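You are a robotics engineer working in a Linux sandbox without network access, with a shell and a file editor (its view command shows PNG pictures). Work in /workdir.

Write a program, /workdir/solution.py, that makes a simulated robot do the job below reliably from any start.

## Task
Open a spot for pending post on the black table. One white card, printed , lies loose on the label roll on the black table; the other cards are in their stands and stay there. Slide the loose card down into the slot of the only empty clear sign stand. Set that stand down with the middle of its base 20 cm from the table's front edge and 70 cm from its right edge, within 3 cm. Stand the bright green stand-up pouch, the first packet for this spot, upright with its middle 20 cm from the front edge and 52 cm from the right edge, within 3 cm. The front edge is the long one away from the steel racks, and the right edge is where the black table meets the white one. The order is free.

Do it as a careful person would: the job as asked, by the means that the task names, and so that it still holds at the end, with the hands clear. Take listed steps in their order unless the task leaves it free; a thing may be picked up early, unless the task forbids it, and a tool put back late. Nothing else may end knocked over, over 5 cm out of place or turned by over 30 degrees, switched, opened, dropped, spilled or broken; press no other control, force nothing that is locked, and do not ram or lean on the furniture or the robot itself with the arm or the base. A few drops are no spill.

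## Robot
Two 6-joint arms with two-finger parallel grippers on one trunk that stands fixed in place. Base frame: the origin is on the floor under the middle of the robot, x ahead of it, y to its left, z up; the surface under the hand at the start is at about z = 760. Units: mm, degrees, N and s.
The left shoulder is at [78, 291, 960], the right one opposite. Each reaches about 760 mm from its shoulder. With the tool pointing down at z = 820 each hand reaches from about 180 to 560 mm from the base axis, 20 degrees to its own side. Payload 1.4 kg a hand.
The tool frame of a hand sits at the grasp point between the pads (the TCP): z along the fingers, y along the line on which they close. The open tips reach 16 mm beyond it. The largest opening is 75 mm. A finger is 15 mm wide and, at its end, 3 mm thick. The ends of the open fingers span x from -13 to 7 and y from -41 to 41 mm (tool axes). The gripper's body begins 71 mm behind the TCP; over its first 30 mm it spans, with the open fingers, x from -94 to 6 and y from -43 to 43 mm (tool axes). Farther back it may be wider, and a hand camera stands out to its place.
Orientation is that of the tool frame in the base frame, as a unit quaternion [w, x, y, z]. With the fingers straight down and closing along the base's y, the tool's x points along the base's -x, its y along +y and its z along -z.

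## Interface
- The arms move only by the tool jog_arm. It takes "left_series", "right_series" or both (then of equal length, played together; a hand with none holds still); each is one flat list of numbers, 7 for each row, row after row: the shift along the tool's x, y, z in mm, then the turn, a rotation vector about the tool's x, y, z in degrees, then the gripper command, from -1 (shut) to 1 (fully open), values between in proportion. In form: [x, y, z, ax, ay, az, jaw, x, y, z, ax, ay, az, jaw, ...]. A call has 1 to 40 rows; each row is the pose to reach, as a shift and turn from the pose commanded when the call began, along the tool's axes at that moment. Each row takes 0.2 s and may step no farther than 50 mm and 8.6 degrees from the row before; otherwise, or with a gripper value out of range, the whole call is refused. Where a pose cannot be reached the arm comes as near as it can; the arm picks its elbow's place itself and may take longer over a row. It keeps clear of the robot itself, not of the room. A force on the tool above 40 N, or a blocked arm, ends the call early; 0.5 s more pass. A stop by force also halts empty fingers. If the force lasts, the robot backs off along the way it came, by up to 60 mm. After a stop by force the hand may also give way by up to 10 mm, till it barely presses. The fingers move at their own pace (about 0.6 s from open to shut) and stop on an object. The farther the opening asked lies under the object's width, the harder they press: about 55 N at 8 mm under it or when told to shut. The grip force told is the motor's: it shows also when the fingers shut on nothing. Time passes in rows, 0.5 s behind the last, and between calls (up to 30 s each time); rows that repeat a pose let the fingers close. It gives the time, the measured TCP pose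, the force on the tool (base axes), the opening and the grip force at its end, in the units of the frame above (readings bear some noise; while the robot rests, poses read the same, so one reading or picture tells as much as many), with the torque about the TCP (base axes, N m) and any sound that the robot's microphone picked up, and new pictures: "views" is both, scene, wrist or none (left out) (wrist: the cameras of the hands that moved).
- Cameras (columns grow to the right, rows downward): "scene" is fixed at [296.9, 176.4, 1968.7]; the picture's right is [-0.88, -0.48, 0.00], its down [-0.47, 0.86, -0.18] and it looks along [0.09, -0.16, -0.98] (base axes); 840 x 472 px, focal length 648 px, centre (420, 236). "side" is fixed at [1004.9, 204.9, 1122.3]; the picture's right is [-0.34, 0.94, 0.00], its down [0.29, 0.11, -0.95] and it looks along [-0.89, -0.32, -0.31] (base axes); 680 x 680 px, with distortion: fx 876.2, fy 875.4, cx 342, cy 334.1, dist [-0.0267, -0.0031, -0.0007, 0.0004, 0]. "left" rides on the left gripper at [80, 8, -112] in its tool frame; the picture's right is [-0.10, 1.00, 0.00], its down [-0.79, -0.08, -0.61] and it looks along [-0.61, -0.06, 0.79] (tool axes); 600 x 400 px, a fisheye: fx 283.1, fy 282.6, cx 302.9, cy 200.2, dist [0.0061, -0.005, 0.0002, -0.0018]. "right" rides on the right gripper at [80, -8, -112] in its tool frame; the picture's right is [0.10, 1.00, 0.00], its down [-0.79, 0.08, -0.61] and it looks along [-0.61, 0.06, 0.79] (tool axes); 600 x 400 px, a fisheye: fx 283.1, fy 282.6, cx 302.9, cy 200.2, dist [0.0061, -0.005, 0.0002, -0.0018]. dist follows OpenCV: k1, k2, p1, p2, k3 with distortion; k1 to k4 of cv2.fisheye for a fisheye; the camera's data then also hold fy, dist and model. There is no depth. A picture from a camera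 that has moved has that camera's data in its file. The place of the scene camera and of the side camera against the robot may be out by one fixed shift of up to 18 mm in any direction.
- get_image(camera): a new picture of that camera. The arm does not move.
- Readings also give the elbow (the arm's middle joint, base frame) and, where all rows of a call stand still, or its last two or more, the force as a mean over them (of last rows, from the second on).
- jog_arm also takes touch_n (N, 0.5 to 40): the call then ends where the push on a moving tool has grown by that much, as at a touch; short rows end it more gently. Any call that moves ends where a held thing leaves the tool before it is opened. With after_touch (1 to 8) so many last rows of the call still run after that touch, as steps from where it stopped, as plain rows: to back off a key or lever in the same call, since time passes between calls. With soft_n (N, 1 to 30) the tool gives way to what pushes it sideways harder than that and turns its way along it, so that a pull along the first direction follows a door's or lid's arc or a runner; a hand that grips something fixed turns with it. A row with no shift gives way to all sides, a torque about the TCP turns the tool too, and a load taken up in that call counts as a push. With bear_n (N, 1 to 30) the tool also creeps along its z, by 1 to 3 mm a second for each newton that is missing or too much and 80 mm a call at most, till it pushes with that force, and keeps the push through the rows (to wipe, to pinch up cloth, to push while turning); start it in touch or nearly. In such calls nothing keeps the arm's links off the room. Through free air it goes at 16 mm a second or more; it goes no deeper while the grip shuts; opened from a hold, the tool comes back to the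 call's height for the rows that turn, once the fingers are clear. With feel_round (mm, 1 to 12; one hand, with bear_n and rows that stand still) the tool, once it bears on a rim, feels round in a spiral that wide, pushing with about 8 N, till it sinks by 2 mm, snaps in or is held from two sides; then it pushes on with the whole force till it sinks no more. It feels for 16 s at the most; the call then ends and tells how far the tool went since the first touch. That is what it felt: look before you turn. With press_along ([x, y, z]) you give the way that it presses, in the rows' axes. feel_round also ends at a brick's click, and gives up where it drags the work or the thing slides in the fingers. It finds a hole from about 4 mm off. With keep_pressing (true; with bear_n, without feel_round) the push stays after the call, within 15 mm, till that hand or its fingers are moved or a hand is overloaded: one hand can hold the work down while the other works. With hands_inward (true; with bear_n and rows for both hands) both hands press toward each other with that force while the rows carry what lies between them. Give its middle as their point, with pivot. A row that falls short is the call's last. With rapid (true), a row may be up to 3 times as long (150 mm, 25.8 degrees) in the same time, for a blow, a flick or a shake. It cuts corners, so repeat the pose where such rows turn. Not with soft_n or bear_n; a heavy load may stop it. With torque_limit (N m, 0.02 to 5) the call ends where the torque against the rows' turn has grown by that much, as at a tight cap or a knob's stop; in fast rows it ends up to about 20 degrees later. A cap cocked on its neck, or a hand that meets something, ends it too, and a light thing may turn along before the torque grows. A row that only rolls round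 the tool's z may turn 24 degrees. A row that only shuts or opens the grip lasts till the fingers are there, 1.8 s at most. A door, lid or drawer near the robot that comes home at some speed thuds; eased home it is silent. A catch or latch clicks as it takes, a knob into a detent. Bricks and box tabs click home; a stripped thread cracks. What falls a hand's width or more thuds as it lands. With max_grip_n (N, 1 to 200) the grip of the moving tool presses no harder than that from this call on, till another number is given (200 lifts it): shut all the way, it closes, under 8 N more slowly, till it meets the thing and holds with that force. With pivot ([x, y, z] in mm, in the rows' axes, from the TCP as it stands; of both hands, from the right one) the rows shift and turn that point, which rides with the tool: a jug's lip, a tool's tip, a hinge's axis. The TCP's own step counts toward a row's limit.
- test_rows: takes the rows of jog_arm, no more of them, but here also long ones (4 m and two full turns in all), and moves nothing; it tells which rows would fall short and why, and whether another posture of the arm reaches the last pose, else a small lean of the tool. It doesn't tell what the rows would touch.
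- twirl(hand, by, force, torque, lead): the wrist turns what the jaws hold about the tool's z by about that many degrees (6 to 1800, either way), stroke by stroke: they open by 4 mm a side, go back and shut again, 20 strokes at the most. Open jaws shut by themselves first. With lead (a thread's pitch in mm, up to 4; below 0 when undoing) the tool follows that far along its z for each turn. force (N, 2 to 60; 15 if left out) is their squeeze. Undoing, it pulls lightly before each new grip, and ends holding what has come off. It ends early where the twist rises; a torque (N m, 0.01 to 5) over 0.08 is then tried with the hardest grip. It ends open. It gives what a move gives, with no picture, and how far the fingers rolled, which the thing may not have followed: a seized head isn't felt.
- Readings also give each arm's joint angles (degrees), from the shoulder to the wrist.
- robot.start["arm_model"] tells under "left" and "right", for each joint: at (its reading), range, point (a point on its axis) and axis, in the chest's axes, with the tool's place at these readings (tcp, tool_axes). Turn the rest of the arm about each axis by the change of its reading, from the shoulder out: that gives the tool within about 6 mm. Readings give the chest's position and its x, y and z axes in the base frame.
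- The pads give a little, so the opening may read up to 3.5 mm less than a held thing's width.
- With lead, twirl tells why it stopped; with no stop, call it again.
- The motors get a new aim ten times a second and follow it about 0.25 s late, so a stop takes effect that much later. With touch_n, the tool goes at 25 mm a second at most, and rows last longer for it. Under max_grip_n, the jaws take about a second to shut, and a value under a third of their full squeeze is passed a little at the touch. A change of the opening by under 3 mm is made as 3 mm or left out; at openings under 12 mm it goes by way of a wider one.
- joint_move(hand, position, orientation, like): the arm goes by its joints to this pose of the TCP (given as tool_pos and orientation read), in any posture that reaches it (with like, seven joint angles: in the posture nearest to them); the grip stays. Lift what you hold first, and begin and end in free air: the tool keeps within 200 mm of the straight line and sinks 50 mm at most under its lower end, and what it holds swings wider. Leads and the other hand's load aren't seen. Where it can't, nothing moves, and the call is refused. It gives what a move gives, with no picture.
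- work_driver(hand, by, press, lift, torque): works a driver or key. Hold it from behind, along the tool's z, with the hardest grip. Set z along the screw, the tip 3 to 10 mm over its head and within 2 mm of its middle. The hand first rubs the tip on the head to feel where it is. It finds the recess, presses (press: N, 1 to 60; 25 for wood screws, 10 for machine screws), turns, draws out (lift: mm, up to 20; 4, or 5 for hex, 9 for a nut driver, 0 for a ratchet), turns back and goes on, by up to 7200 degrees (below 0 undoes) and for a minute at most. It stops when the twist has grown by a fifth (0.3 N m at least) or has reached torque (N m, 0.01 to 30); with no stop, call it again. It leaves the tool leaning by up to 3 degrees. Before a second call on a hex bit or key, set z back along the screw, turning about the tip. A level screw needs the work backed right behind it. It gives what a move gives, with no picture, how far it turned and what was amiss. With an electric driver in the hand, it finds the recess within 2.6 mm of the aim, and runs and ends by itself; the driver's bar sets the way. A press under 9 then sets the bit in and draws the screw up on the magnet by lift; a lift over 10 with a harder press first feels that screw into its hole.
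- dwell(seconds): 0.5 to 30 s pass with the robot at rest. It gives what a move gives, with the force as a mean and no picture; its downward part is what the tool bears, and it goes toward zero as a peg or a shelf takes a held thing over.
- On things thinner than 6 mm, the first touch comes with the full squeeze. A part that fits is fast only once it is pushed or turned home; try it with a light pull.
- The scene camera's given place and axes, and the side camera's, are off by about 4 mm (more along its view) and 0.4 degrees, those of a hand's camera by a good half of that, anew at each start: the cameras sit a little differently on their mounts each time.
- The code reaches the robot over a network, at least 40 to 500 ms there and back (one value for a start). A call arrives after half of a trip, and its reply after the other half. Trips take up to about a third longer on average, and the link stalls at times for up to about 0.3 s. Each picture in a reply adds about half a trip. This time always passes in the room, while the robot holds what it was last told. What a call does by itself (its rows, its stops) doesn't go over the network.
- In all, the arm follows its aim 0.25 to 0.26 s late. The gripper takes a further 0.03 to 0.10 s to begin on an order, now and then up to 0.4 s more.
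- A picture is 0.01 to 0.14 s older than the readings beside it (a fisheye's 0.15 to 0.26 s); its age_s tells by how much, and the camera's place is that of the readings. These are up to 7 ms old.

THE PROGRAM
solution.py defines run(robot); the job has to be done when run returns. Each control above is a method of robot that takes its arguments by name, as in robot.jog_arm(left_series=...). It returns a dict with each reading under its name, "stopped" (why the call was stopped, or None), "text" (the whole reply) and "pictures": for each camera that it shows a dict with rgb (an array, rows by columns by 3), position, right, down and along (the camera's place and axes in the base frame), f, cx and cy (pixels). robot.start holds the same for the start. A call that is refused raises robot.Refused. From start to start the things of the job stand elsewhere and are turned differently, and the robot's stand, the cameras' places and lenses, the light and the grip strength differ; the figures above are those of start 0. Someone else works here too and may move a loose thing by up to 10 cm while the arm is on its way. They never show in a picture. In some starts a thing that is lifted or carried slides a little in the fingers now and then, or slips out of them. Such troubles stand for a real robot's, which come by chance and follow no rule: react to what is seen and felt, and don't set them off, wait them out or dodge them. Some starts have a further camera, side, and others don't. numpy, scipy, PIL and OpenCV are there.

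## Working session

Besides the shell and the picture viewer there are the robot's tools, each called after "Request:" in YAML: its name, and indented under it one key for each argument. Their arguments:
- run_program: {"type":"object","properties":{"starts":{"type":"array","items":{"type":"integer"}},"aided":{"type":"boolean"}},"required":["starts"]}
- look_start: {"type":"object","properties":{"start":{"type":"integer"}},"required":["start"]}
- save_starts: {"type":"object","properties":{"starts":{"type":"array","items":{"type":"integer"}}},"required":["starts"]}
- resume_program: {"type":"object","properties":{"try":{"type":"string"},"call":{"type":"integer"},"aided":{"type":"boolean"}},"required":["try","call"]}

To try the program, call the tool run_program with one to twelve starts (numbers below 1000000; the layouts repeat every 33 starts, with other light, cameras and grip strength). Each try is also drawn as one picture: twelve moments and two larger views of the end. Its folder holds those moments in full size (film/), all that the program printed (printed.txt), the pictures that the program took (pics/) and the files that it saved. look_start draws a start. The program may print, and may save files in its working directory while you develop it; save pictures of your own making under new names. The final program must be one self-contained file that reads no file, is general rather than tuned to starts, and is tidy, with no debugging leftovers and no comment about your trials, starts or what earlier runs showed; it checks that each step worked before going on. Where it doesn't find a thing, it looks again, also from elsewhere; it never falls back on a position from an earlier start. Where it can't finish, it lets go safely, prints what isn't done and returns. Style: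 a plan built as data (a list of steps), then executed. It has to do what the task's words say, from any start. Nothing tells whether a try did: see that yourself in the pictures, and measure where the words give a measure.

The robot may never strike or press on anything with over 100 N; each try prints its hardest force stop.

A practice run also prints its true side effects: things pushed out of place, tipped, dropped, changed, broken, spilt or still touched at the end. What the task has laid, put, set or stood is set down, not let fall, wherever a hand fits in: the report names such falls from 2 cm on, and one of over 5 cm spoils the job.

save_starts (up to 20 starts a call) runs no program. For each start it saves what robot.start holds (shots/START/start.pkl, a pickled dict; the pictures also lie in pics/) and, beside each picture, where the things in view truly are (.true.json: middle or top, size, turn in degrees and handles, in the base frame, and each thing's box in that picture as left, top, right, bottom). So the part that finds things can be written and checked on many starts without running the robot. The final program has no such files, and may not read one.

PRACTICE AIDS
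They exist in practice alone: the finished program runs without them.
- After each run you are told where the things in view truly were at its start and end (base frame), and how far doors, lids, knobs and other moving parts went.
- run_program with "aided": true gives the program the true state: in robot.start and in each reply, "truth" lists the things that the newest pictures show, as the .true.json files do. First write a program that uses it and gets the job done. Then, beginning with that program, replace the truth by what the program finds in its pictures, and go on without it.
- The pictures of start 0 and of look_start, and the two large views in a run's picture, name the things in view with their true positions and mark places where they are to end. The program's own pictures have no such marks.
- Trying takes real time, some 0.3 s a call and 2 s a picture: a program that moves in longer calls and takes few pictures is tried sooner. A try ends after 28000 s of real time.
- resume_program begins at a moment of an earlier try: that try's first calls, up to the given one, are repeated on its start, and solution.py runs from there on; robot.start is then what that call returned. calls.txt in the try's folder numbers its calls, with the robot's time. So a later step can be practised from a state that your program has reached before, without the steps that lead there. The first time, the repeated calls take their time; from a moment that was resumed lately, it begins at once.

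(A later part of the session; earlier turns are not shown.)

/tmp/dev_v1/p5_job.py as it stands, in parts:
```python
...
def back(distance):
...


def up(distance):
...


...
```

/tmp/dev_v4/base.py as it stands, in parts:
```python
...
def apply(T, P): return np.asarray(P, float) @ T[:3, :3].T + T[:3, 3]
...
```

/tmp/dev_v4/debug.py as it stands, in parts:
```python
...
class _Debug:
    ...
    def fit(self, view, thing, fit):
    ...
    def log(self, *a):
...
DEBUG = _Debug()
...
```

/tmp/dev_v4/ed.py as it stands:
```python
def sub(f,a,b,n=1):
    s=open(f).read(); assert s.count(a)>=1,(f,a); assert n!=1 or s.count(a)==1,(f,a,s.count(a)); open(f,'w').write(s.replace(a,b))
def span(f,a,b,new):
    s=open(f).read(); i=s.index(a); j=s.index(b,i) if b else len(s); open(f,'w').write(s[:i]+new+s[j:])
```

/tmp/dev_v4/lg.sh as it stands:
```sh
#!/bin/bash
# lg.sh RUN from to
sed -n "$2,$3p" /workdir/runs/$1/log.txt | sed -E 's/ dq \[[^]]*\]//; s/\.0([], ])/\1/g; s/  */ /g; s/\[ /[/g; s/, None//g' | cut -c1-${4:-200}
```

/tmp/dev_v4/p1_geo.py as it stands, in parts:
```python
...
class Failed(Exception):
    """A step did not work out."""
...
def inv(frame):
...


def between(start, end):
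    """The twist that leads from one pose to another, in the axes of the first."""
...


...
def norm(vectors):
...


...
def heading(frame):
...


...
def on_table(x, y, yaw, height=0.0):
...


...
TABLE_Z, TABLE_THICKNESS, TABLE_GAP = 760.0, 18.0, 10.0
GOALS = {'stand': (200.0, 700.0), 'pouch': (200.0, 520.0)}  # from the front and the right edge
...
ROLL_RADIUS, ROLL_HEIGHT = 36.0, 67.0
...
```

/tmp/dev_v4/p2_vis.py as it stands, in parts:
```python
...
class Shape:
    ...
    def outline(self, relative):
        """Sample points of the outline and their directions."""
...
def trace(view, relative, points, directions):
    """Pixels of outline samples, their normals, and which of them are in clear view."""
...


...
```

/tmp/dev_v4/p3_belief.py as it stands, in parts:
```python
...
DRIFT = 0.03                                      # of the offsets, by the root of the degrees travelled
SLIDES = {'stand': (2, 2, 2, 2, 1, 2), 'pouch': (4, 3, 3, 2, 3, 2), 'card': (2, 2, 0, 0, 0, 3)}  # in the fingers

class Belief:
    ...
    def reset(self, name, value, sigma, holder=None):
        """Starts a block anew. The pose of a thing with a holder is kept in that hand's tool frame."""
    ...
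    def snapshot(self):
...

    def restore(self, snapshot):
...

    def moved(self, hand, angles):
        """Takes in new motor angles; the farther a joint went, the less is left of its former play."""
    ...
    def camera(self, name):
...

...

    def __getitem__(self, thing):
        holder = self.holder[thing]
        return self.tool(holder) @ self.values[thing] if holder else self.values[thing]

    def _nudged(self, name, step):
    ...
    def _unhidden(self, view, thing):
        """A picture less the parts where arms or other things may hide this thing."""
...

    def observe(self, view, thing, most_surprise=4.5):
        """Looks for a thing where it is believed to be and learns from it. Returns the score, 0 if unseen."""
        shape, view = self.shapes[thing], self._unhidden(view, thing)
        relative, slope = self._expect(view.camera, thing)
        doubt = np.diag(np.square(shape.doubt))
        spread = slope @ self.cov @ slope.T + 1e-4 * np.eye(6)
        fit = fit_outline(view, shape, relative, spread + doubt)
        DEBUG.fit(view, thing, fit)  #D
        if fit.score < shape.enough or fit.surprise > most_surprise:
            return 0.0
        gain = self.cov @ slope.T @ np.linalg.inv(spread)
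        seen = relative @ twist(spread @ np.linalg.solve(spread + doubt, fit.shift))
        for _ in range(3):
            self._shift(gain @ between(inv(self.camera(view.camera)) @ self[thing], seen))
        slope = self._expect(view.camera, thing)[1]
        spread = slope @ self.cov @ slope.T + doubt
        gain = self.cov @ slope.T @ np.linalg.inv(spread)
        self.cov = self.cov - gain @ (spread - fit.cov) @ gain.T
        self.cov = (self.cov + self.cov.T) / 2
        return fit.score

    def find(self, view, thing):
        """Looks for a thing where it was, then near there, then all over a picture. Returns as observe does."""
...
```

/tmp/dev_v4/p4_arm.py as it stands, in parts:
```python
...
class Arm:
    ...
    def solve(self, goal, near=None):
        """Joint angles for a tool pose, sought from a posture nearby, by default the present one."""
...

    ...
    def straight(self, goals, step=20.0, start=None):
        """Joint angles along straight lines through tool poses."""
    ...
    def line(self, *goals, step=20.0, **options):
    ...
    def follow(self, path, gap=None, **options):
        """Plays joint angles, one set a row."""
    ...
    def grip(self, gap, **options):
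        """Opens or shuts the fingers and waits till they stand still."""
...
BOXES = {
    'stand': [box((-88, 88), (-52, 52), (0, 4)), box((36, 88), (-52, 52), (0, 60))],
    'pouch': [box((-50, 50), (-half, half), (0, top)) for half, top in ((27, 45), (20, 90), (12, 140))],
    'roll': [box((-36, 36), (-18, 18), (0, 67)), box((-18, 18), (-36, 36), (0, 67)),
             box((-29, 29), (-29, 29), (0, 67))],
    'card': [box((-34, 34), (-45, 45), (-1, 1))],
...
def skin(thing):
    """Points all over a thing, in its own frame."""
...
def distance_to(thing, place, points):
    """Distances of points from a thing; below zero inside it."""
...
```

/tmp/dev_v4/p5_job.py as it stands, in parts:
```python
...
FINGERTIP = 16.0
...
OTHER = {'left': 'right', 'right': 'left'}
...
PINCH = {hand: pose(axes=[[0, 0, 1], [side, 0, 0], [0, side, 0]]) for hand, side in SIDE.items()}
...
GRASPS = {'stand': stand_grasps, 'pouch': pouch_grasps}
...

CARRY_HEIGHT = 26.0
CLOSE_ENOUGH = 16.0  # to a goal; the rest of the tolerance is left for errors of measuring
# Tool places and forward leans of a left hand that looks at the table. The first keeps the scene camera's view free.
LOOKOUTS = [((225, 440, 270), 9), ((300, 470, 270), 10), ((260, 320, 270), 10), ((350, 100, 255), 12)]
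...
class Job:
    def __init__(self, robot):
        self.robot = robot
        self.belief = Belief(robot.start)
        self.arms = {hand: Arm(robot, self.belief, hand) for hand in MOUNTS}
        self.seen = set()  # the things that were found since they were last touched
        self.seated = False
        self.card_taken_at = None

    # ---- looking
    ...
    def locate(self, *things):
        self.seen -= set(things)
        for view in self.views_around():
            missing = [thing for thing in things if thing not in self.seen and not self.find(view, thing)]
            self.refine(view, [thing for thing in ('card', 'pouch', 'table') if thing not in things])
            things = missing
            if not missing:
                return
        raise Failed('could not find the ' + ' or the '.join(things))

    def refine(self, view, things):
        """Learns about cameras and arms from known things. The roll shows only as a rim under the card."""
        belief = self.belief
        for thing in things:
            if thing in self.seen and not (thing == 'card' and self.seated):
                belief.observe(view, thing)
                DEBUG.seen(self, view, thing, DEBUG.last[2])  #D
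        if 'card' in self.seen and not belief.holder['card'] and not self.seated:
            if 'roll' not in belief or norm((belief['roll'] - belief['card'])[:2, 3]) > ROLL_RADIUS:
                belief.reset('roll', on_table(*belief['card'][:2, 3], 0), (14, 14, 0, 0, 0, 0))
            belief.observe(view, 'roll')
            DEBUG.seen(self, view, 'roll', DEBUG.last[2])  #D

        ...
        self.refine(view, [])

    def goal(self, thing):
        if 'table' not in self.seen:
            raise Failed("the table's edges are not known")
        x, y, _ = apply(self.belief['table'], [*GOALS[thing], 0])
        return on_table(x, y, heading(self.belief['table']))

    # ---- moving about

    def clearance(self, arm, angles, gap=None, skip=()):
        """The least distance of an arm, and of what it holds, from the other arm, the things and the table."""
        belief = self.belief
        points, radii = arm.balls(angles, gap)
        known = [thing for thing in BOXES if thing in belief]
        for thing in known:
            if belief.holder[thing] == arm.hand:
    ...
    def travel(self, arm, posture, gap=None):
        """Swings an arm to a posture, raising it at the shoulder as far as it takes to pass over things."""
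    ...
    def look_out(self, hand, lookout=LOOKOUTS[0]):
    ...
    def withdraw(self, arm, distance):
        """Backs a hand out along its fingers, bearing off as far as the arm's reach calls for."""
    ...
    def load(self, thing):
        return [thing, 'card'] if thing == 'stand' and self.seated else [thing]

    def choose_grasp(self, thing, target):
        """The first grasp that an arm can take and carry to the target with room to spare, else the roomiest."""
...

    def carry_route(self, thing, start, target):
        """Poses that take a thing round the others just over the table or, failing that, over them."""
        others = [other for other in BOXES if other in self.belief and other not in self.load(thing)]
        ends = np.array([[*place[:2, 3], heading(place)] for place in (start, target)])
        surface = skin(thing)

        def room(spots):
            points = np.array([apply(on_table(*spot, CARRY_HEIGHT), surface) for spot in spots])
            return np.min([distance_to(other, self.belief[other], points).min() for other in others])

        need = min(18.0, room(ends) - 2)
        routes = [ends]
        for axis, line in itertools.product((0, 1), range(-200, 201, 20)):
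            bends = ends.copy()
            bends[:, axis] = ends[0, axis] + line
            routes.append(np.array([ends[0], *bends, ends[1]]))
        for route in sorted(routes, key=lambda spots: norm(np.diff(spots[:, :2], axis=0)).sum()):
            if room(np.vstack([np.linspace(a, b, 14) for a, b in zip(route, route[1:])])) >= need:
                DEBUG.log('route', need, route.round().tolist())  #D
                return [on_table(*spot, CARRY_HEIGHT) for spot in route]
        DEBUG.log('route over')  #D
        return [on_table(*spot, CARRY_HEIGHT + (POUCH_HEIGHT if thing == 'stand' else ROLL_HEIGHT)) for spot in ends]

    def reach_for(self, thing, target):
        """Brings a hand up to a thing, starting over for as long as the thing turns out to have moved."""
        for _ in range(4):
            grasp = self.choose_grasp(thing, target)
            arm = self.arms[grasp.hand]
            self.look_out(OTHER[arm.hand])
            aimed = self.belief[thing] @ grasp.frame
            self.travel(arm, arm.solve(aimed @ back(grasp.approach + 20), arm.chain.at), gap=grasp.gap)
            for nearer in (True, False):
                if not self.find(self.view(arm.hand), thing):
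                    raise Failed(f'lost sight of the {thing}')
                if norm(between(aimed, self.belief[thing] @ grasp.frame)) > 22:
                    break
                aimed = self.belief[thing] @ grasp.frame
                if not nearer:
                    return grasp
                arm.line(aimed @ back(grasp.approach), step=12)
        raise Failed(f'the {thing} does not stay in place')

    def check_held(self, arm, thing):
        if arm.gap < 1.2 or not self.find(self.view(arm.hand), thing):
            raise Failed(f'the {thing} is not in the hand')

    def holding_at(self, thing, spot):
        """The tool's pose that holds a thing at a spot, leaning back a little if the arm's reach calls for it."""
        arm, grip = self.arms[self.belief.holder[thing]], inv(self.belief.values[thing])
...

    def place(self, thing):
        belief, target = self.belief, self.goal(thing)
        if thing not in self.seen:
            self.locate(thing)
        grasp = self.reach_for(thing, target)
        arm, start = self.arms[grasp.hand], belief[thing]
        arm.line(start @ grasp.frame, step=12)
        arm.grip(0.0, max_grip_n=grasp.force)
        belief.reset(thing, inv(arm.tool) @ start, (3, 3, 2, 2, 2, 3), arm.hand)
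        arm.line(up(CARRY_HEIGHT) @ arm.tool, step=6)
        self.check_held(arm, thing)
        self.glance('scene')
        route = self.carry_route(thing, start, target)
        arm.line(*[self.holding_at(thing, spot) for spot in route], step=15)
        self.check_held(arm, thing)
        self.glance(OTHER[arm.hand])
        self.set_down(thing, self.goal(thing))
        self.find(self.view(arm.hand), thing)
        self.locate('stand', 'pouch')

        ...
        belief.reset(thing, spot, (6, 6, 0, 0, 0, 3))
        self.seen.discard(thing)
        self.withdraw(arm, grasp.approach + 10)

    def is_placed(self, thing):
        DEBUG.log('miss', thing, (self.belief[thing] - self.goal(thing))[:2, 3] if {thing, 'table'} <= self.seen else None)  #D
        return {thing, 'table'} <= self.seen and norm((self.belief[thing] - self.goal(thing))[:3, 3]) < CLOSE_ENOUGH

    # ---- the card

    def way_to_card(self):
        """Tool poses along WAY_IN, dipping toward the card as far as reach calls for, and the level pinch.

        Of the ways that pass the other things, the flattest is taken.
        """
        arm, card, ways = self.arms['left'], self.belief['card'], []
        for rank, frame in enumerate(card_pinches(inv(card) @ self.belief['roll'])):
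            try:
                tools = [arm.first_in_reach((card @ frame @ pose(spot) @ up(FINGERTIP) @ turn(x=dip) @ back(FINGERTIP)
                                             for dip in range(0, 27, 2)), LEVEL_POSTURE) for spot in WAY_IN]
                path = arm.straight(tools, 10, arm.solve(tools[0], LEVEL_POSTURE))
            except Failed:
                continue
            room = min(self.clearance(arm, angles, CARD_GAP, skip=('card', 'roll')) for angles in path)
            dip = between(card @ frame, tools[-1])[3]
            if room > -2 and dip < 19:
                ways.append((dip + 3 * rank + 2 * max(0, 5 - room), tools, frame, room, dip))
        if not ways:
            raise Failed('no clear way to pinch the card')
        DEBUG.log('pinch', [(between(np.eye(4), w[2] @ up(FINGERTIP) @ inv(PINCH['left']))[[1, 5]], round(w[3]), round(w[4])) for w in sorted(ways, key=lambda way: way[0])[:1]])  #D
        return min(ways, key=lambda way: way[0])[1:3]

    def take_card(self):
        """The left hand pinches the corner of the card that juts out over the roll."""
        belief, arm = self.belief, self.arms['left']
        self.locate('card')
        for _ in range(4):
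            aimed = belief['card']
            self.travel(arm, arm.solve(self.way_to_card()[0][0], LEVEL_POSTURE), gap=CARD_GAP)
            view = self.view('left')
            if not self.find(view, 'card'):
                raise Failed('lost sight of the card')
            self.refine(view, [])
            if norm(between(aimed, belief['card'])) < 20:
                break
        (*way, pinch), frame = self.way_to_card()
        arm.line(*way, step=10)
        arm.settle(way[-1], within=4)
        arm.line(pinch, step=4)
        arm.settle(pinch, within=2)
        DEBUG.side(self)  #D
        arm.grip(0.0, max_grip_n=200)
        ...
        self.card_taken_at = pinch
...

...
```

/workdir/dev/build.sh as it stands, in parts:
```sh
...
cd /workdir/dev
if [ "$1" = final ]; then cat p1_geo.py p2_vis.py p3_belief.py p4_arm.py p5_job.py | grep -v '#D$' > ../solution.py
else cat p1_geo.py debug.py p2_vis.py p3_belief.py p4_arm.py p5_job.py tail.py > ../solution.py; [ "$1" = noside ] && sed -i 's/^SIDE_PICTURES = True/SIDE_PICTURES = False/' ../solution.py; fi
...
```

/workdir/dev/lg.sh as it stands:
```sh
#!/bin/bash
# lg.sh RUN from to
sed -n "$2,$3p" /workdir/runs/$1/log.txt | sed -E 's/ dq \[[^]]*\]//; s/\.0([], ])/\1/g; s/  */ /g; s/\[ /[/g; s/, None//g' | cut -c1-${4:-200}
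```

```bash
cd /workdir; for r in 014_start31 014_start707 013_start17 013_start21; do echo == $r; n=$(grep -n "STEP stand the pouch" runs/$r/log.txt | head -1 | cut -d: -f1); g=$(awk -v n=$n 'NR>n && /grip r|grip l/ {print NR; exit}' runs/$r/log.txt); dev/lg.sh $r $((g-1)) $((g+24)) 130 | grep -v "see scene [cr]\|see left [cr]\|see [a-z]* stand"; done
```

```text
== 014_start31
 r t 47.10 n 7 at [385.3 -187.8 850.5] err [-0.5 1.5 0.2] F [0.3, 0.6, 2.3] gap 58.40 0.10 
 grip r t 51.00 [384.1 -188. 847.2] 12.90 8.30 
 grip r t 51.90 [384.3 -188.5 847.2] 12.70 8.30 
 r t 53.30 n 4 at [379.7 -189.4 866.4] err [-4.6 -0.8 -6.8] F [-0.4, 0.9, -7] gap 12.70 7.90 
[36] right
see right pouch 0.91 n1.1 [383.9 -190. 778.9] 1.87 ([387, -195, 844])
[37] scene
see scene pouch 0.79 n0.8 [383.3 -190.3 778.3] 2.46 ([386, -195, 844])
route 18.00 [[388, -189, 1], [388, -189, 1], [388, -70, 0], [485, -70, 0]]
 r t 58.70 n 17 at [474.2 -70.3 874.9] err [-5.1 -1.9 1.4] F [-8.2, -4.7, -1.7] gap 9.00 8.20 
[39] right
see right pouch 0.69 n2.8 [478.6 -78.4 787. ] 1.63 ([479, -81, 832])
[40] left
see left pouch 0.94 n3.2 [458. -84.7 769.1] -6.37 ([479, -81, 832])
 r t 62.10 n 4 at [470.6 -68.6 861.3] err [-7.8 0.1 -0.8] F [4.3, 2.6, 0.8] gap 9.00 8.00 
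 grip r t 63.40 [476.7 -67.5 861.8] 58.20 0.00 
 r t 65.90 n 9 at [446.5 -82.9 943.5] err [0.6 1.2 1.1] F [-2.5, -2, -2.8] gap 58.20 0.00 
[44] right
see right pouch 0.97 n3.5 [482.3 -79.5 760. ] 3.11 ([464, -93, 828])
 r t 70.50 n 18 at [223.3 -440.6 1027.8] err [-1.4 -0.6 -2. ] F [-0.1, 0.9, -0.2] gap 16.30 0.00 
== 014_start707
 r t 49.00 n 7 at [329. -230. 849.8] err [-0.9 1.1 -0.4] F [-0.4, 1, 3.1] gap 58.20 0.00 
 grip r t 53.30 [328.8 -230.5 848.6] 12.80 7.90 
 grip r t 54.20 [328.8 -230.5 848.6] 12.80 7.80 
 r t 56.00 n 5 at [323.7 -231.6 867.9] err [-5.1 -1.1 -6.6] F [0, -0.4, -4.8] gap 12.80 7.70 
[36] right
see right pouch 0.98 n0.7 [326.8 -232.6 779.2] 4.46 ([328, -232, 845])
[37] scene
see scene pouch 0.68 n1.4 [325.5 -231.6 778.2] 5.84 ([328, -232, 845])
route 18.00 [[332, -231, 4], [332, -231, 4], [332, -70, 1], [483, -70, 1]]
 r t 62.80 n 24 at [469.8 -70. 875.1] err [-8.1 -0.7 0.2] F [-12.4, -7.2, -2.2] gap 5.90 9.50 
[39] right
see right pouch 0.00 n0.6 [472.7 -71.8 786.2] 0.70 ([454, -81, 830])
TROUBLE the pouch is not in the hand @ place check_held
 r t 65.30 n 6 at [468.7 -66.5 855.8] err [0.9 4.5 8.9] F [5.8, 3, 3.3] gap 5.70 9.70 
 grip r t 66.60 [467.4 -67.5 856. ] 58.20 0.00 
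 r t 69.10 n 9 at [451.5 -67.7 930.3] err [-0.4 3.1 -3.2] F [-3.5, -2, -3.9] gap 58.20 0.00 
 r t 73.70 n 19 at [225. -440.1 1030. ] err [-0. -0.1 -0. ] F [1.4, 0.6, 0.8] gap 15.10 0.00 
[44] scene
see scene pouch 0.96 n2.6 [433.6 -98.7 760. ] 1.25 ([437, -102, 828])
see scene table 0.97 n0.3 [295.1 -590.1 760. ] 1.03 ([729, 480, 380], -90, 0)
== 013_start17
 r t 61.30 n 7 at [473.8 -127.4 856.6] err [-0. 1.2 0.6] F [-3.5, -1.7, 0.8] gap 57.70 0.10 
 grip r t 65.40 [475.3 -127.4 856.6] 14.00 7.20 
 grip r t 67.10 [475.3 -127.4 856.6] 12.90 8.10 
 r t 69.10 n 5 at [466.7 -131.5 869.6] err [-8.6 -4.1 -13. ] F [0.5, -0.7, -5.3] gap 17.60 3.20 
[38] right
see right pouch 1.00 n1.9 [470.4 -136.3 756.5] 2.14 ([450, -131, 830])
[39] scene
see scene pouch 0.86 n1.5 [469. -136.2 748.7] 2.33 ([450, -130, 830])
route 1.44 [[483, -128, 2], [463, -128, 2], [463, 30, 0], [553, 30, 0]]
 r t 76.40 n 20 at [528.3 43.2 893.8] err [-7.5 -0.7 -9.9] F [-6, -5.6, -2.2] gap 7.80 10.30 
[41] right
see right pouch 0.98 n2.9 [544.3 29.8 784. ] 2.08 ([515, 46, 843])
[42] left
see left pouch 0.86 n3.2 [548.3 30.8 762.9] 3.65 ([515, 46, 843])
 r t 80.70 n 4 at [531.7 28.1 872.3] err [-2.9 -1.8 -9.1] F [3.3, 2, -2.1] gap 7.80 10.60 
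 grip r t 82.30 [535.7 28.5 878.4] 57.70 0.10 
 r t 85.10 n 9 at [479. 42.9 943.8] err [0.9 0.9 -3.9] F [0.2, 0.2, -1.8] gap 57.70 0.00 
[46] right
see right pouch 0.98 n0.8 [553.3 26. 760. ] -1.21 ([516, 42, 828])
 r t 92.00 n 25 at [224.7 -440.2 1031.3] err [-0.3 -0.2 1.3] F [0.8, -0.5, 0.5] gap 16.00 0.00 
== 013_start21
 r t 41.80 n 7 at [303. -137.9 849.6] err [-2.4 -1.1 -0.6] F [-0.5, 1, 2.5] gap 58.40 0.10 
 grip r t 45.50 [302.3 -137.3 847.5] 14.00 7.40 
 grip r t 46.30 [302.3 -137.3 847.5] 14.00 7.60 
 r t 47.90 n 4 at [299.2 -138.9 871. ] err [-3.2 -1.6 -2.5] F [-4.5, -1.3, -4.9] gap 14.00 6.70 
[40] right
see right pouch 0.98 n0.9 [304.8 -139.4 783. ] 2.91 ([290, -140, 849])
[41] scene
see scene pouch 0.61 n2.1 [295.3 -138.8 782.6] 2.67 ([290, -140, 849])
route 18.00 [[308, -137, 2], [308, -137, 2], [308, -19, 1], [439, -19, 1]]
 r t 53.00 n 19 at [439.1 -18.8 866.6] err [-1.5 -1.4 -6.9] F [-8.6, -6.4, -4.2] gap 7.50 15.30 
[43] right
see right pouch 0.92 n0.9 [444.5 -22.5 774.9] -1.15 ([433, -19, 842])
[44] left
see left pouch 0.89 n1.9 [439.5 -23.6 766.8] -1.95 ([433, -18, 842])
 r t 55.60 n 4 at [433.5 -16. 850. ] err [-1.7 -2.3 -4.6] F [5.9, 3, 0.7] gap 7.70 15.10 
 grip r t 57.60 [432.1 -16.2 849.2] 58.00 0.10 
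 r t 60.00 n 9 at [420.8 -14.8 940. ] err [-0.9 0.3 -1.5] F [-0.2, -0.8, 0] gap 58.00 0.00 
[48] right
see right pouch 1.00 n1.7 [437.8 -22.4 760. ] -0.02 ([427, -21, 828])
 r t 65.20 n 21 at [224.4 -439.7 1030.1] err [-0.5 0.3 0.1] F [-0.2, 0.9, -1.1] gap 16.00 0.00 
```

```bash
cd /workdir; cat > dev/gaps.py <<'EOF'
import sys,glob,re
for p in sys.argv[1:]:
  for d in sorted(glob.glob(f'/workdir/runs/{p}_*')):
    out=[];cur=None
    for l in open(d+'/log.txt'):
        m=re.search(r'grip (\w) t .*\] ([\d.]+) ([\d.]+)',l)
        if m:
            g,f=float(m[2]),float(m[3])
            if f>2: cur=[m[1],f'{g:.1f}/{f:.0f}']
            elif cur: out.append(' '.join(cur)); cur=None
        m=re.search(r'^ +(\w) t .* gap ([\d.]+) ([\d.]+)',l)
        if m and cur and m[1]==cur[0]:
            s=f'{float(m[2]):.1f}/{float(m[3]):.0f}'
            if abs(float(m[2])-float(cur[-1].split('/')[0]))>0.45 or abs(float(m[3])-float(cur[-1].split('/')[1]))>3: cur.append(s)
    print(d.split('/')[-1][4:],' | '.join(out))
EOF
python3 dev/gaps.py 012 013 014
```

```text
start10 l 2.3/56 | r 11.4/8 | r 11.0/8 | r 12.2/7 | r 11.4/9 | l 0.0/39 | r 8.4/12 | r 10.3/8
start11 l 2.4/53 | r 13.8/7 12.4/9 | l 0.3/50
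start12 l 2.4/52 | r 11.6/8 | l 0.2/48
start13 l 2.3/54 | r 12.2/9 | l 0.3/51
start14 l 2.4/59 | r 13.0/8 11.3/8 | l 0.0/55
start15 l 2.4/59 | r 11.8/8 | r 9.6/10 | l 0.0/56
start16 l 2.4/59 | r 12.9/9 | l 0.3/56
start17 l 2.3/51 | l 0.0/48
start18 l 2.6/56 | r 12.1/8 | l 0.2/52
start19 l 2.4/51 | r 12.2/8 | l 0.3/48
start20 l 2.5/54 | r 12.3/8 | l 0.2/50
start21 l 0.3/58
start10 l 2.3/56 | r 9.5/7 | l 0.4/53
start17 l 2.3/51 | r 12.9/8 17.6/3 7.8/10 | l 10.9/8 8.2/13 | l 0.4/50
start21 l 2.3/60 | r 14.0/8 7.5/15 | l 0.0/54
start22 l 2.4/60 | r 10.9/8 | l 0.1/56
start23 l 2.3/56 | r 12.2/7 10.4/11 | l 0.3/53
start24 l 2.3/50 | r 10.5/10 | l 0.4/48
start25 l 2.3/53 | r 11.3/8 | l 0.2/49
start26 l 2.3/54 | r 12.5/8 | l 0.3/50
start27 l 2.4/56 | r 10.8/9 | l 0.3/51
start28 l 2.3/51 | r 12.5/8 | l 0.3/47
start29 l 2.3/60 | r 10.2/11 | l 0.3/57
start30 l 2.6/53 | r 11.8/8 | l 0.2/49
start101 l 2.5/60 | r 10.0/8 4.2/16 | l 0.0/56
start202 l 2.4/56 | l 11.8/8 | l 0.2/53
start303 l 2.4/59 | r 10.9/10 | l 0.2/56
start31 l 2.5/52 | r 12.7/8 9.0/8 | r 12.9/9 | l 0.2/49
start32 l 2.3/53 | r 6.0/15 | l 0.3/50
start33 l 2.5/55 | r 11.8/8 | l 0.2/52
start37 l 2.5/54 | l 10.8/8 | l 0.4/55
start40 l 2.4/55 | r 11.6/9 | l 0.3/52
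start404 l 2.3/53 | r 9.8/8 | l 0.3/50
start505 l 2.4/56 | r 8.7/8 | r 14.4/8 12.0/10
start606 l 2.4/52 | r 11.8/8 7.0/8 | l 0.2/49
start707 l 2.3/59 | r 12.8/8 5.9/10 | r 10.3/12 10.5/9 6.7/10 | r 14.1/8 | l 0.0/56
```

```bash
cd /workdir; for r in 014_start101 014_start606 013_start23 ; do echo == $r; n=$(grep -n "STEP stand the pouch" runs/$r/log.txt | head -1 | cut -d: -f1); g=$(awk -v n=$n 'NR>n && /grip r|grip l/ {print NR; exit}' runs/$r/log.txt); dev/lg.sh $r $((g-1)) $((g+24)) 130 | grep -v "see scene [cr]\|see left [cr]\|see [a-z]* stand\|^\["; done; cat dev/pics.py; ls runs/014_start707/film
```

```text
== 014_start101
 r t 42.60 n 7 at [423.8 -131.4 852.6] err [-2.3 0.1 -1.6] F [-4.7, -2.8, 0.6] gap 58.50 0.00 
 grip r t 46.60 [426.5 -130.3 854.1] 10.00 8.10 
 grip r t 47.40 [426.8 -130.8 854.1] 10.00 7.80 
 r t 49.60 n 5 at [422.3 -132.9 876.9] err [-4.5 -2.2 -3.2] F [-3.3, -1.7, -3.3] gap 4.20 16.20 
see right pouch 0.97 n1.6 [426.4 -137.4 769.7] 1.30 ([419, -129, 830])
see scene pouch 0.00 n0.5 [426.3 -137.3 769.6] 1.29 ([420, -129, 830])
route 18.00 [[433, -132, -1], [433, -132, -1], [433, -31, -1], [550, -31, -1]]
 r t 54.80 n 17 at [542. -32.3 884.2] err [-3.7 -2.2 -8.8] F [-14.3, -8.8, -5] gap 4.00 14.90 
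see right pouch 1.00 n1.5 [545.5 -34.1 771.6] -0.73 ([536, -23, 836])
see left pouch 0.97 n1.8 [546.7 -37.2 763.8] -1.32 ([535, -23, 836])
 r t 57.20 n 4 at [540.2 -34.2 869. ] err [-1.4 -0.5 -3.5] F [1.4, -0.8, 0] gap 4.00 14.30 
 grip r t 58.50 [540.5 -34.5 868.9] 58.20 0.00 
 r t 60.90 n 9 at [500.9 -34.1 949. ] err [0.2 0.3 -1.4] F [7.2, 4.8, 0.7] gap 58.20 0.00 
see right pouch 0.92 n2 [544.5 -33. 760. ] -0.99 ([532, -21, 828])
 r t 66.20 n 22 at [222.8 -438.4 1030.5] err [-2.2 1.4 0.6] F [3.4, -0.8, 1.4] gap 16.20 0.20 
== 014_start606
 r t 49.00 n 7 at [271.4 -198.2 850.8] err [0.7 -0.1 0.5] F [-1.8, 0.8, 1.5] gap 58.20 0.10 
 grip r t 53.10 [270.1 -198.1 848.5] 11.80 7.50 
 grip r t 54.10 [270.1 -198.1 848.5] 11.80 7.60 
 r t 56.50 n 5 at [266.3 -199.4 874.8] err [-3.8 -1.3 0.4] F [-2.4, -1.2, -2.8] gap 7.00 7.90 
see right pouch 0.99 n1.4 [262.5 -199. 775.7] 3.41 ([273, -199, 829])
see scene pouch 0.83 n1.9 [261.3 -199.5 768.9] 2.41 ([273, -199, 830])
route 18.00 [[273, -198, 1], [273, -198, 1], [273, -25, 0], [437, -25, 0]]
 r t 64.10 n 26 at [426.3 -27.5 884. ] err [-2.4 -2.6 -7.2] F [-7.2, -4.6, -4] gap 7.00 7.80 
see right pouch 0.94 n1.2 [432.6 -28.5 776.5] 0.15 ([434, -24, 840])
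see left pouch 0.97 n1.8 [428.3 -32.7 763. ] -3.71 ([433, -24, 839])
 r t 67.70 n 4 at [419.2 -19.2 870.2] err [-1.4 -2.7 -6.1] F [2.1, 0.4, -1.4] gap 7.00 7.70 
 grip r t 69.10 [419.2 -19.4 870.3] 58.40 0.10 
 r t 71.70 n 9 at [387.4 -11.5 954.3] err [-1.5 -0.4 -3.9] F [0.1, -1.1, -2.1] gap 58.40 0.10 
see right pouch 1.00 n1.6 [433.9 -26.3 760. ] -0.07 ([430, -19, 828])
 r t 77.20 n 21 at [225.3 -438.8 1032.2] err [0.3 1.1 2.3] F [2.7, -0.5, 2.9] gap 16.40 0.00 
== 013_start23
 r t 49.50 n 7 at [424.2 -212.8 853.4] err [1. 0.2 1. ] F [-1, -0.8, 1.3] gap 57.40 0.00 
 grip r t 53.70 [423.9 -213. 852.2] 12.20 7.40 
 grip r t 54.80 [423.9 -212.8 852.2] 12.20 7.10 
 r t 56.50 n 5 at [418.7 -214.2 869.9] err [-5.2 -1.3 -8.3] F [-0.5, 0.3, -5.4] gap 10.40 10.90 
see right pouch 1.00 n0.8 [419.3 -214.1 777.2] -0.08 ([418, -206, 844])
see scene pouch 0.65 n0.7 [418.4 -214.1 776.5] -0.78 ([418, -206, 844])
route 11.92 [[428, -213, 1], [408, -213, 1], [408, -32, -1], [501, -32, -1]]
 r t 63.40 n 23 at [496.4 -33.8 873. ] err [-1.6 -1.8 -5.8] F [-11, -7.1, -3.7] gap 10.40 10.90 
see right pouch 0.94 n1.1 [498.2 -33.8 780.1] -0.85 ([493, -27, 847])
see left pouch 0.92 n1.4 [498.6 -35.7 778.9] -1.36 ([493, -27, 847])
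 r t 66.60 n 6 at [493.1 -38.3 849.9] err [-1.4 -0.5 -1.2] F [5.2, 3.5, 0.8] gap 10.40 10.40 
 grip r t 67.80 [493.6 -37.9 850.2] 58.30 0.00 
 r t 70.40 n 9 at [463.7 -40.2 931.4] err [1.3 -0.6 -1.6] F [0.2, -0.4, -2.8] gap 58.30 0.00 
see right pouch 0.92 n1.3 [496.2 -39.4 760. ] -0.81 ([486, -35, 828])
 r t 75.80 n 21 at [223.5 -437.8 1030.2] err [-1.4 2.1 0.3] F [4.1, -2.1, 2.2] gap 16.50 0.00 
# pics.py RUN ncols scale idx[:cx:cy:w:h] ...   (idx = call number as in log.txt, or a camera name for all)
from lib import *
st,calls=pickle.load(open(f'/workdir/runs/{sys.argv[1]}/rec.pkl','rb')); nc=int(sys.argv[2]); sc=float(sys.argv[3]); ims=[]
args=[]
for a in sys.argv[4:]:
    p=a.split(':')
    args+=[[str(i+1)]+p[1:] for i,c in enumerate(calls) if c[0]=='get_image' and c[1]['camera']==p[0]] if p[0].isalpha() else [p]
for p in args:
    i,*box=map(int,p); n,kw,r=calls[i-1]; im=r['pictures'][kw['camera']]['rgb'][:,:,::-1].copy()
    if box: im=cv2.getRectSubPix(im,(box[2]+1,box[3]+1),(box[0],box[1]))
    im=(255*(im/255.)**.7).astype(np.uint8); ims.append(label(cv2.resize(im,None,fx=sc,fy=sc,interpolation=cv2.INTER_CUBIC if sc>1 else cv2.INTER_AREA),i))
montage(ims,nc)
00_0s.png
01_12s.png
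02_33s.png
03_49s.png
04_63s.png
05_79s.png
06_108s.png
07_121s.png
08_139s.png
09_149s.png
10_189s.png
11_204s.png
```

```bash
cd /workdir/dev
python3 - <<'EOF'
from ed import *
f='p3_belief.py'
sub(f,"""        if fit.score < shape.enough or fit.surprise > most_surprise:""",
"""        if fit.score < shape.enough + 0.1 * max(0.0, fit.surprise - 2.3) or fit.surprise > most_surprise:""")
sub(f,"""    def __getitem__(self, thing):
        holder""","""    def __getitem__(self, thing):
        if thing not in self:
            raise Failed(f'the {thing} has not been found')
        holder""")
sub(f,"""    def observe(self, view, thing, most_surprise=4.5):""",'''    def in_view(self, view, thing):
        """Whether a picture ought to show most of a thing's outline."""
        relative = inv(self.camera(view.camera)) @ self[thing]
        return trace(self._unhidden(view, thing), relative, *self.shapes[thing].outline(relative))[2].mean() > 0.5

    def observe(self, view, thing, most_surprise=4.5):''')
sub(f,"'pouch': (4, 3, 3, 2, 3, 2)","'pouch': (4, 3, 4, 1, 1.5, 2)")
f='p5_job.py'
sub(f,"""        self.seated = False
        self.card_taken_at = None
""","""        self.in_slot = False
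        self.way_in = []  # by which the hand came to the card
""")
sub(f,"for thing in ('card', 'pouch', 'table') if thing not in things","for thing in ('pouch', 'table', 'card') if thing not in things")
span(f,"    def refine(self, view, things):","    # ---- moving about",'''    def has_found(self, *things):
        return set(things) <= self.seen

    def refine(self, view, things):
        """Learns about cameras and arms from known things. The roll shows only as a rim under the card."""
        belief = self.belief
        for thing in things:
            if thing in self.seen and not (thing == 'card' and self.in_slot):
                belief.observe(view, thing)
                DEBUG.seen(self, view, thing, DEBUG.last[2])  #D
        if 'card' in self.seen and not belief.holder['card'] and not self.in_slot:
            if 'roll' not in belief or norm((belief['roll'] - belief['card'])[:2, 3]) > ROLL_RADIUS:
                belief.reset('roll', on_table(*belief['card'][:2, 3], 0), (14, 14, 0, 0, 0, 0))
            belief.observe(view, 'roll')
            DEBUG.seen(self, view, 'roll', DEBUG.last[2])  #D

    def glance(self, camera):
        """Takes note of whatever has moved, as far as one picture shows it."""
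        belief, view = self.belief, self.view(camera)
        for thing in sorted(self.seen - {'table'}, key=lambda thing: (bool(belief.holder[thing]), thing)):
            if belief.in_view(view, thing) and not (thing == 'card' and self.in_slot):
                self.find(view, thing)
        self.refine(view, [])

    def survey(self, table):
        """The right hand looks for the table's corner, and the scene camera has to bear that out."""
        belief = self.belief
        for lookout in LOOKOUTS:
            self.look_out('left')
            self.look_out('right', lookout)
            view, before = self.view('right'), belief.snapshot()
            belief.observe(view, 'pouch')
            DEBUG.seen(self, view, 'pouch', DEBUG.last[2])  #D
            if belief.find(view, table) and belief.observe(self.view('scene'), table):
                DEBUG.seen(self, view, 'table', DEBUG.last[2])  #D
                self.seen.add(table)
                self.refine(view, ['card'])
                self.refine(self.view('left'), ['stand', 'pouch', 'card'])
                return
            DEBUG.log('TROUBLE table', DEBUG.last)  #D
            belief.restore(before)
        raise Failed("could not find the table's corner")

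    def goal(self, thing):
        x, y, _ = apply(self.belief['table'], [*GOALS[thing], 0])
        return on_table(x, y, heading(self.belief['table']))

''')
sub(f,"return [thing, 'card'] if thing == 'stand' and self.seated else [thing]","return [thing, 'card'] if thing == 'stand' and self.in_slot else [thing]")
span(f,"    def carry_route(self","        routes = [ends]",'''    def room_for(self, thing, places):
        """The least distance of a thing from the others, were it at these places."""
        points = np.array([apply(place, skin(thing)) for place in places])
        return min((distance_to(other, self.belief[other], points).min() for other in BOXES
                    if other in self.belief and other not in self.load(thing)), default=np.inf)

    def carry_route(self, thing, start, target):
        """Poses that take a thing round the others just over the table or, failing that, over them."""
        ends = np.array([[*place[:2, 3], heading(place)] for place in (start, target)])

        def room(spots):
            return self.room_for(thing, [on_table(*spot, CARRY_HEIGHT) for spot in spots])

        need = min(18.0, room(ends) - 2)
''')
span(f,"    def reach_for(self","    def check_held",'''    def reach_for(self, thing, target):
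        """Brings a hand up to a thing, starting over for as long as things turn out to have moved."""
        for _ in range(4):
            if self.room_for(thing, [target]) < 0:
                raise Failed(f'the spot for the {thing} is not free')
            grasp = self.choose_grasp(thing, target)
            arm = self.arms[grasp.hand]
            self.look_out(OTHER[arm.hand])
            aimed = self.belief[thing] @ grasp.frame
            self.travel(arm, arm.solve(aimed @ back(grasp.approach + 20), arm.chain.at), gap=grasp.gap)
            self.glance('scene')
            for nearer in (True, False):
                if not self.find(self.view(arm.hand), thing):
                    raise Failed(f'lost sight of the {thing}')
                before, aimed = aimed, self.belief[thing] @ grasp.frame
                if norm(between(before, aimed)) > 22:
                    break
                if self.clearance(arm, arm.solve(aimed), grasp.gap, self.load(thing)) < -4:
                    break
                if not nearer:
                    return grasp
                arm.line(aimed @ back(grasp.approach), step=12)
        raise Failed(f'the {thing} does not stay in place')

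''')
span(f,"    def place(self, thing):","    # ---- the card",'''    def carry(self, thing, tools, step):
        """Moves a held thing in short legs, and no farther once the gap of the fingers tells of a slide."""
        belief = self.belief
        arm = self.arms[belief.holder[thing]]
        path, gap, rows = arm.straight(tools, step), arm.gap, CARRY_LEG // step
        for first in range(0, len(path), rows):
            arm.follow(path[first:first + rows])
            if abs(arm.gap - gap) > 3:
                lower = up(-(belief[thing][2, 3] - TABLE_Z) * 0.7) @ belief[thing]
                belief.reset(thing, inv(arm.tool) @ lower, (8, 8, 4, 1, 1, 3), arm.hand)
                self.find(self.view(OTHER[arm.hand]), thing)
                raise Failed(f'the {thing} slid in the fingers')

    def place(self, thing):
        belief, target = self.belief, self.goal(thing)
        if thing not in self.seen:
            self.locate(thing)
        grasp = self.reach_for(thing, target)
        arm, start = self.arms[grasp.hand], belief[thing]
        arm.line(start @ grasp.frame, step=12)
        arm.grip(0.0, max_grip_n=grasp.force)
        belief.reset(thing, inv(arm.tool) @ start, (3, 3, 2, 2, 2, 3), arm.hand)
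        self.carry(thing, [up(CARRY_HEIGHT) @ arm.tool], step=6)
        self.check_held(arm, thing)
        self.glance('scene')
        self.carry(thing, [self.holding_at(thing, spot) for spot in self.carry_route(thing, start, target)], step=15)
        self.check_held(arm, thing)
        self.glance(OTHER[arm.hand])
        self.set_down(thing, self.goal(thing))
        self.find(self.view(arm.hand), thing)
        self.locate('stand', 'pouch')

    def set_down(self, thing, spot):
        belief = self.belief
        arm, grasp = self.arms[belief.holder[thing]], next(GRASPS[thing]())
        if arm.gap >= 1.2:
            arm.line(self.holding_at(thing, up(-2) @ spot), step=5)
        arm.grip(grasp.gap)
        belief.reset(thing, spot, (9, 9, 0, 0, 0, 4))
        self.seen.discard(thing)
        self.withdraw(arm, grasp.approach + 10)

    def is_placed(self, thing):
        DEBUG.log('miss', thing, (self.belief[thing] - self.goal(thing))[:2, 3] if {thing, 'table'} <= self.seen else None)  #D
        return (self.has_found(thing, 'table') and not self.belief.holder[thing]
                and norm((self.belief[thing] - self.goal(thing))[:3, 3]) < CLOSE_ENOUGH)

''')
sub(f,"CARRY_HEIGHT = 26.0\n","CARRY_HEIGHT, CARRY_LEG = 26.0, 45\n")
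sub(f,"ways.append((dip + 3 * rank + 2 * max(0, 5 - room), tools, frame, room, dip))","ways.append((dip + 3 * rank + 2 * max(0, 5 - room), tools, frame))")
span(f,"        DEBUG.log('pinch'","\n    def take_card","""        DEBUG.log('pinch', [(between(np.eye(4), w[2] @ up(FINGERTIP) @ inv(PINCH['left']))[[1, 5]], round(w[0])) for w in sorted(ways, key=lambda way: way[0])[:1]])  #D
        return min(ways, key=lambda way: way[0])[1:]
""")
EOF
grep -n "see scene card\|see left card\|see right card\|grip l\|STEP" ../runs/014_start33/log.txt | tail -22 | cut -c1-140
```

```text
46:see right card 1.00 n0.8 [ 515.2 -123.3  827.5] 0.23 ([510.0, -120.0, 828.0], 90.0, 0)
51:   grip l t 34.50 [550.1 155.8 800.9] 36.50 0.10 
59:see scene card 1.00 n0.5 [ 515.4 -121.8  827.5] 0.17 ([510.0, -120.0, 828.0], 90.0, 0)
64:STEP stand the pouch on its spot
79:see scene card 1.00 n0.4 [ 515.5 -121.3  827.5] 0.14 ([510.0, -120.0, 828.0], 90.0, 0)
88:see left card 0.81 n2.7 [ 445.4 -414.8  827.5] -91.98 ([510.0, -120.0, 828.0], 90.0, 0)
101:see scene card 0.00 n0.0 [ 449.3 -410.8  827.5] -91.79 ([510.0, -120.0, 828.0], 90.0, 0)
106:STEP slide the card into the stand
108:see scene card 0.83 n3.2 [ 516.  -121.9  827.5] 0.14 ([510.0, -120.0, 828.0], 90.0, 0)
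115:see left card 1.00 n2.5 [ 516.2 -121.6  827.5] 0.29 ([510.0, -120.0, 828.0], 90.0, 0)
120:   grip l t 97.70 [478.3 -76.9 827.2] 0.20 51.60 
131:see right card 1.00 n2.2 [510.7 143.2 875.1] -18.21 ([506.0, 148.0, 875.0], 85.0, 52)
138:see right card 1.00 n0.9 [515.8 151.5 852.2] -19.76 ([511.0, 156.0, 852.0], 85.0, 53)
145:see right card 0.99 n1.1 [519.5 150.1 855.1] -20.12 ([515.0, 154.0, 855.0], 84.0, 52)
152:see right card 0.98 n0.7 [523.3 148.3 839.8] -19.87 ([519.0, 152.0, 840.0], 84.0, 52)
159:see right card 0.99 n0.3 [521.8 160.5 839.5] -20.35 ([517.0, 164.0, 839.0], 84.0, 52)
166:see right card 1.00 n1.1 [533.7 153.8 820.4] -0.97 ([529.0, 157.0, 821.0], 90.0, 52)
174:see right card 1.00 n0.3 [550.2 154.5 799.1] -0.35 ([546.0, 158.0, 799.0], 90.0, 52)
177:   grip l t 137.00 [528.4 201.  828.9] 14.20 0.00 
183:see right card 1.00 n0.2 [554.7 154.5 794. ] -0.47 ([550.0, 158.0, 793.0], 90.0, 52)
192:STEP set the stand down on its spot
195:STEP stand the pouch on its spot
```

```bash
cd /workdir/dev; rm -f /tmp/m.png; sed -n 86,90p ../runs/014_start33/log.txt | cut -c1-100; python3 pics.py 014_start33 2 1 $(sed -n 87p ../runs/014_start33/log.txt | sed 's/\[//; s/\].*//')
```

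```text
see right pouch 0.94 n1.0 [494.8 -29.8 779.8] 0.02 ([490.0, -26.0, 844.0], None, None)
[40] left
see left card 0.81 n2.7 [ 445.4 -414.8  827.5] -91.98 ([510.0, -120.0, 828.0], 90.0, 0)
see left stand 1.00 n1.3 [497.1 153.2 760. ] -0.32 ([492.0, 155.0, 786.0], 89.0, 0)
see left pouch 0.96 n1.7 [495.5 -31.3 774.7] -0.78 ([490.0, -26.0, 844.0], None, None)
```

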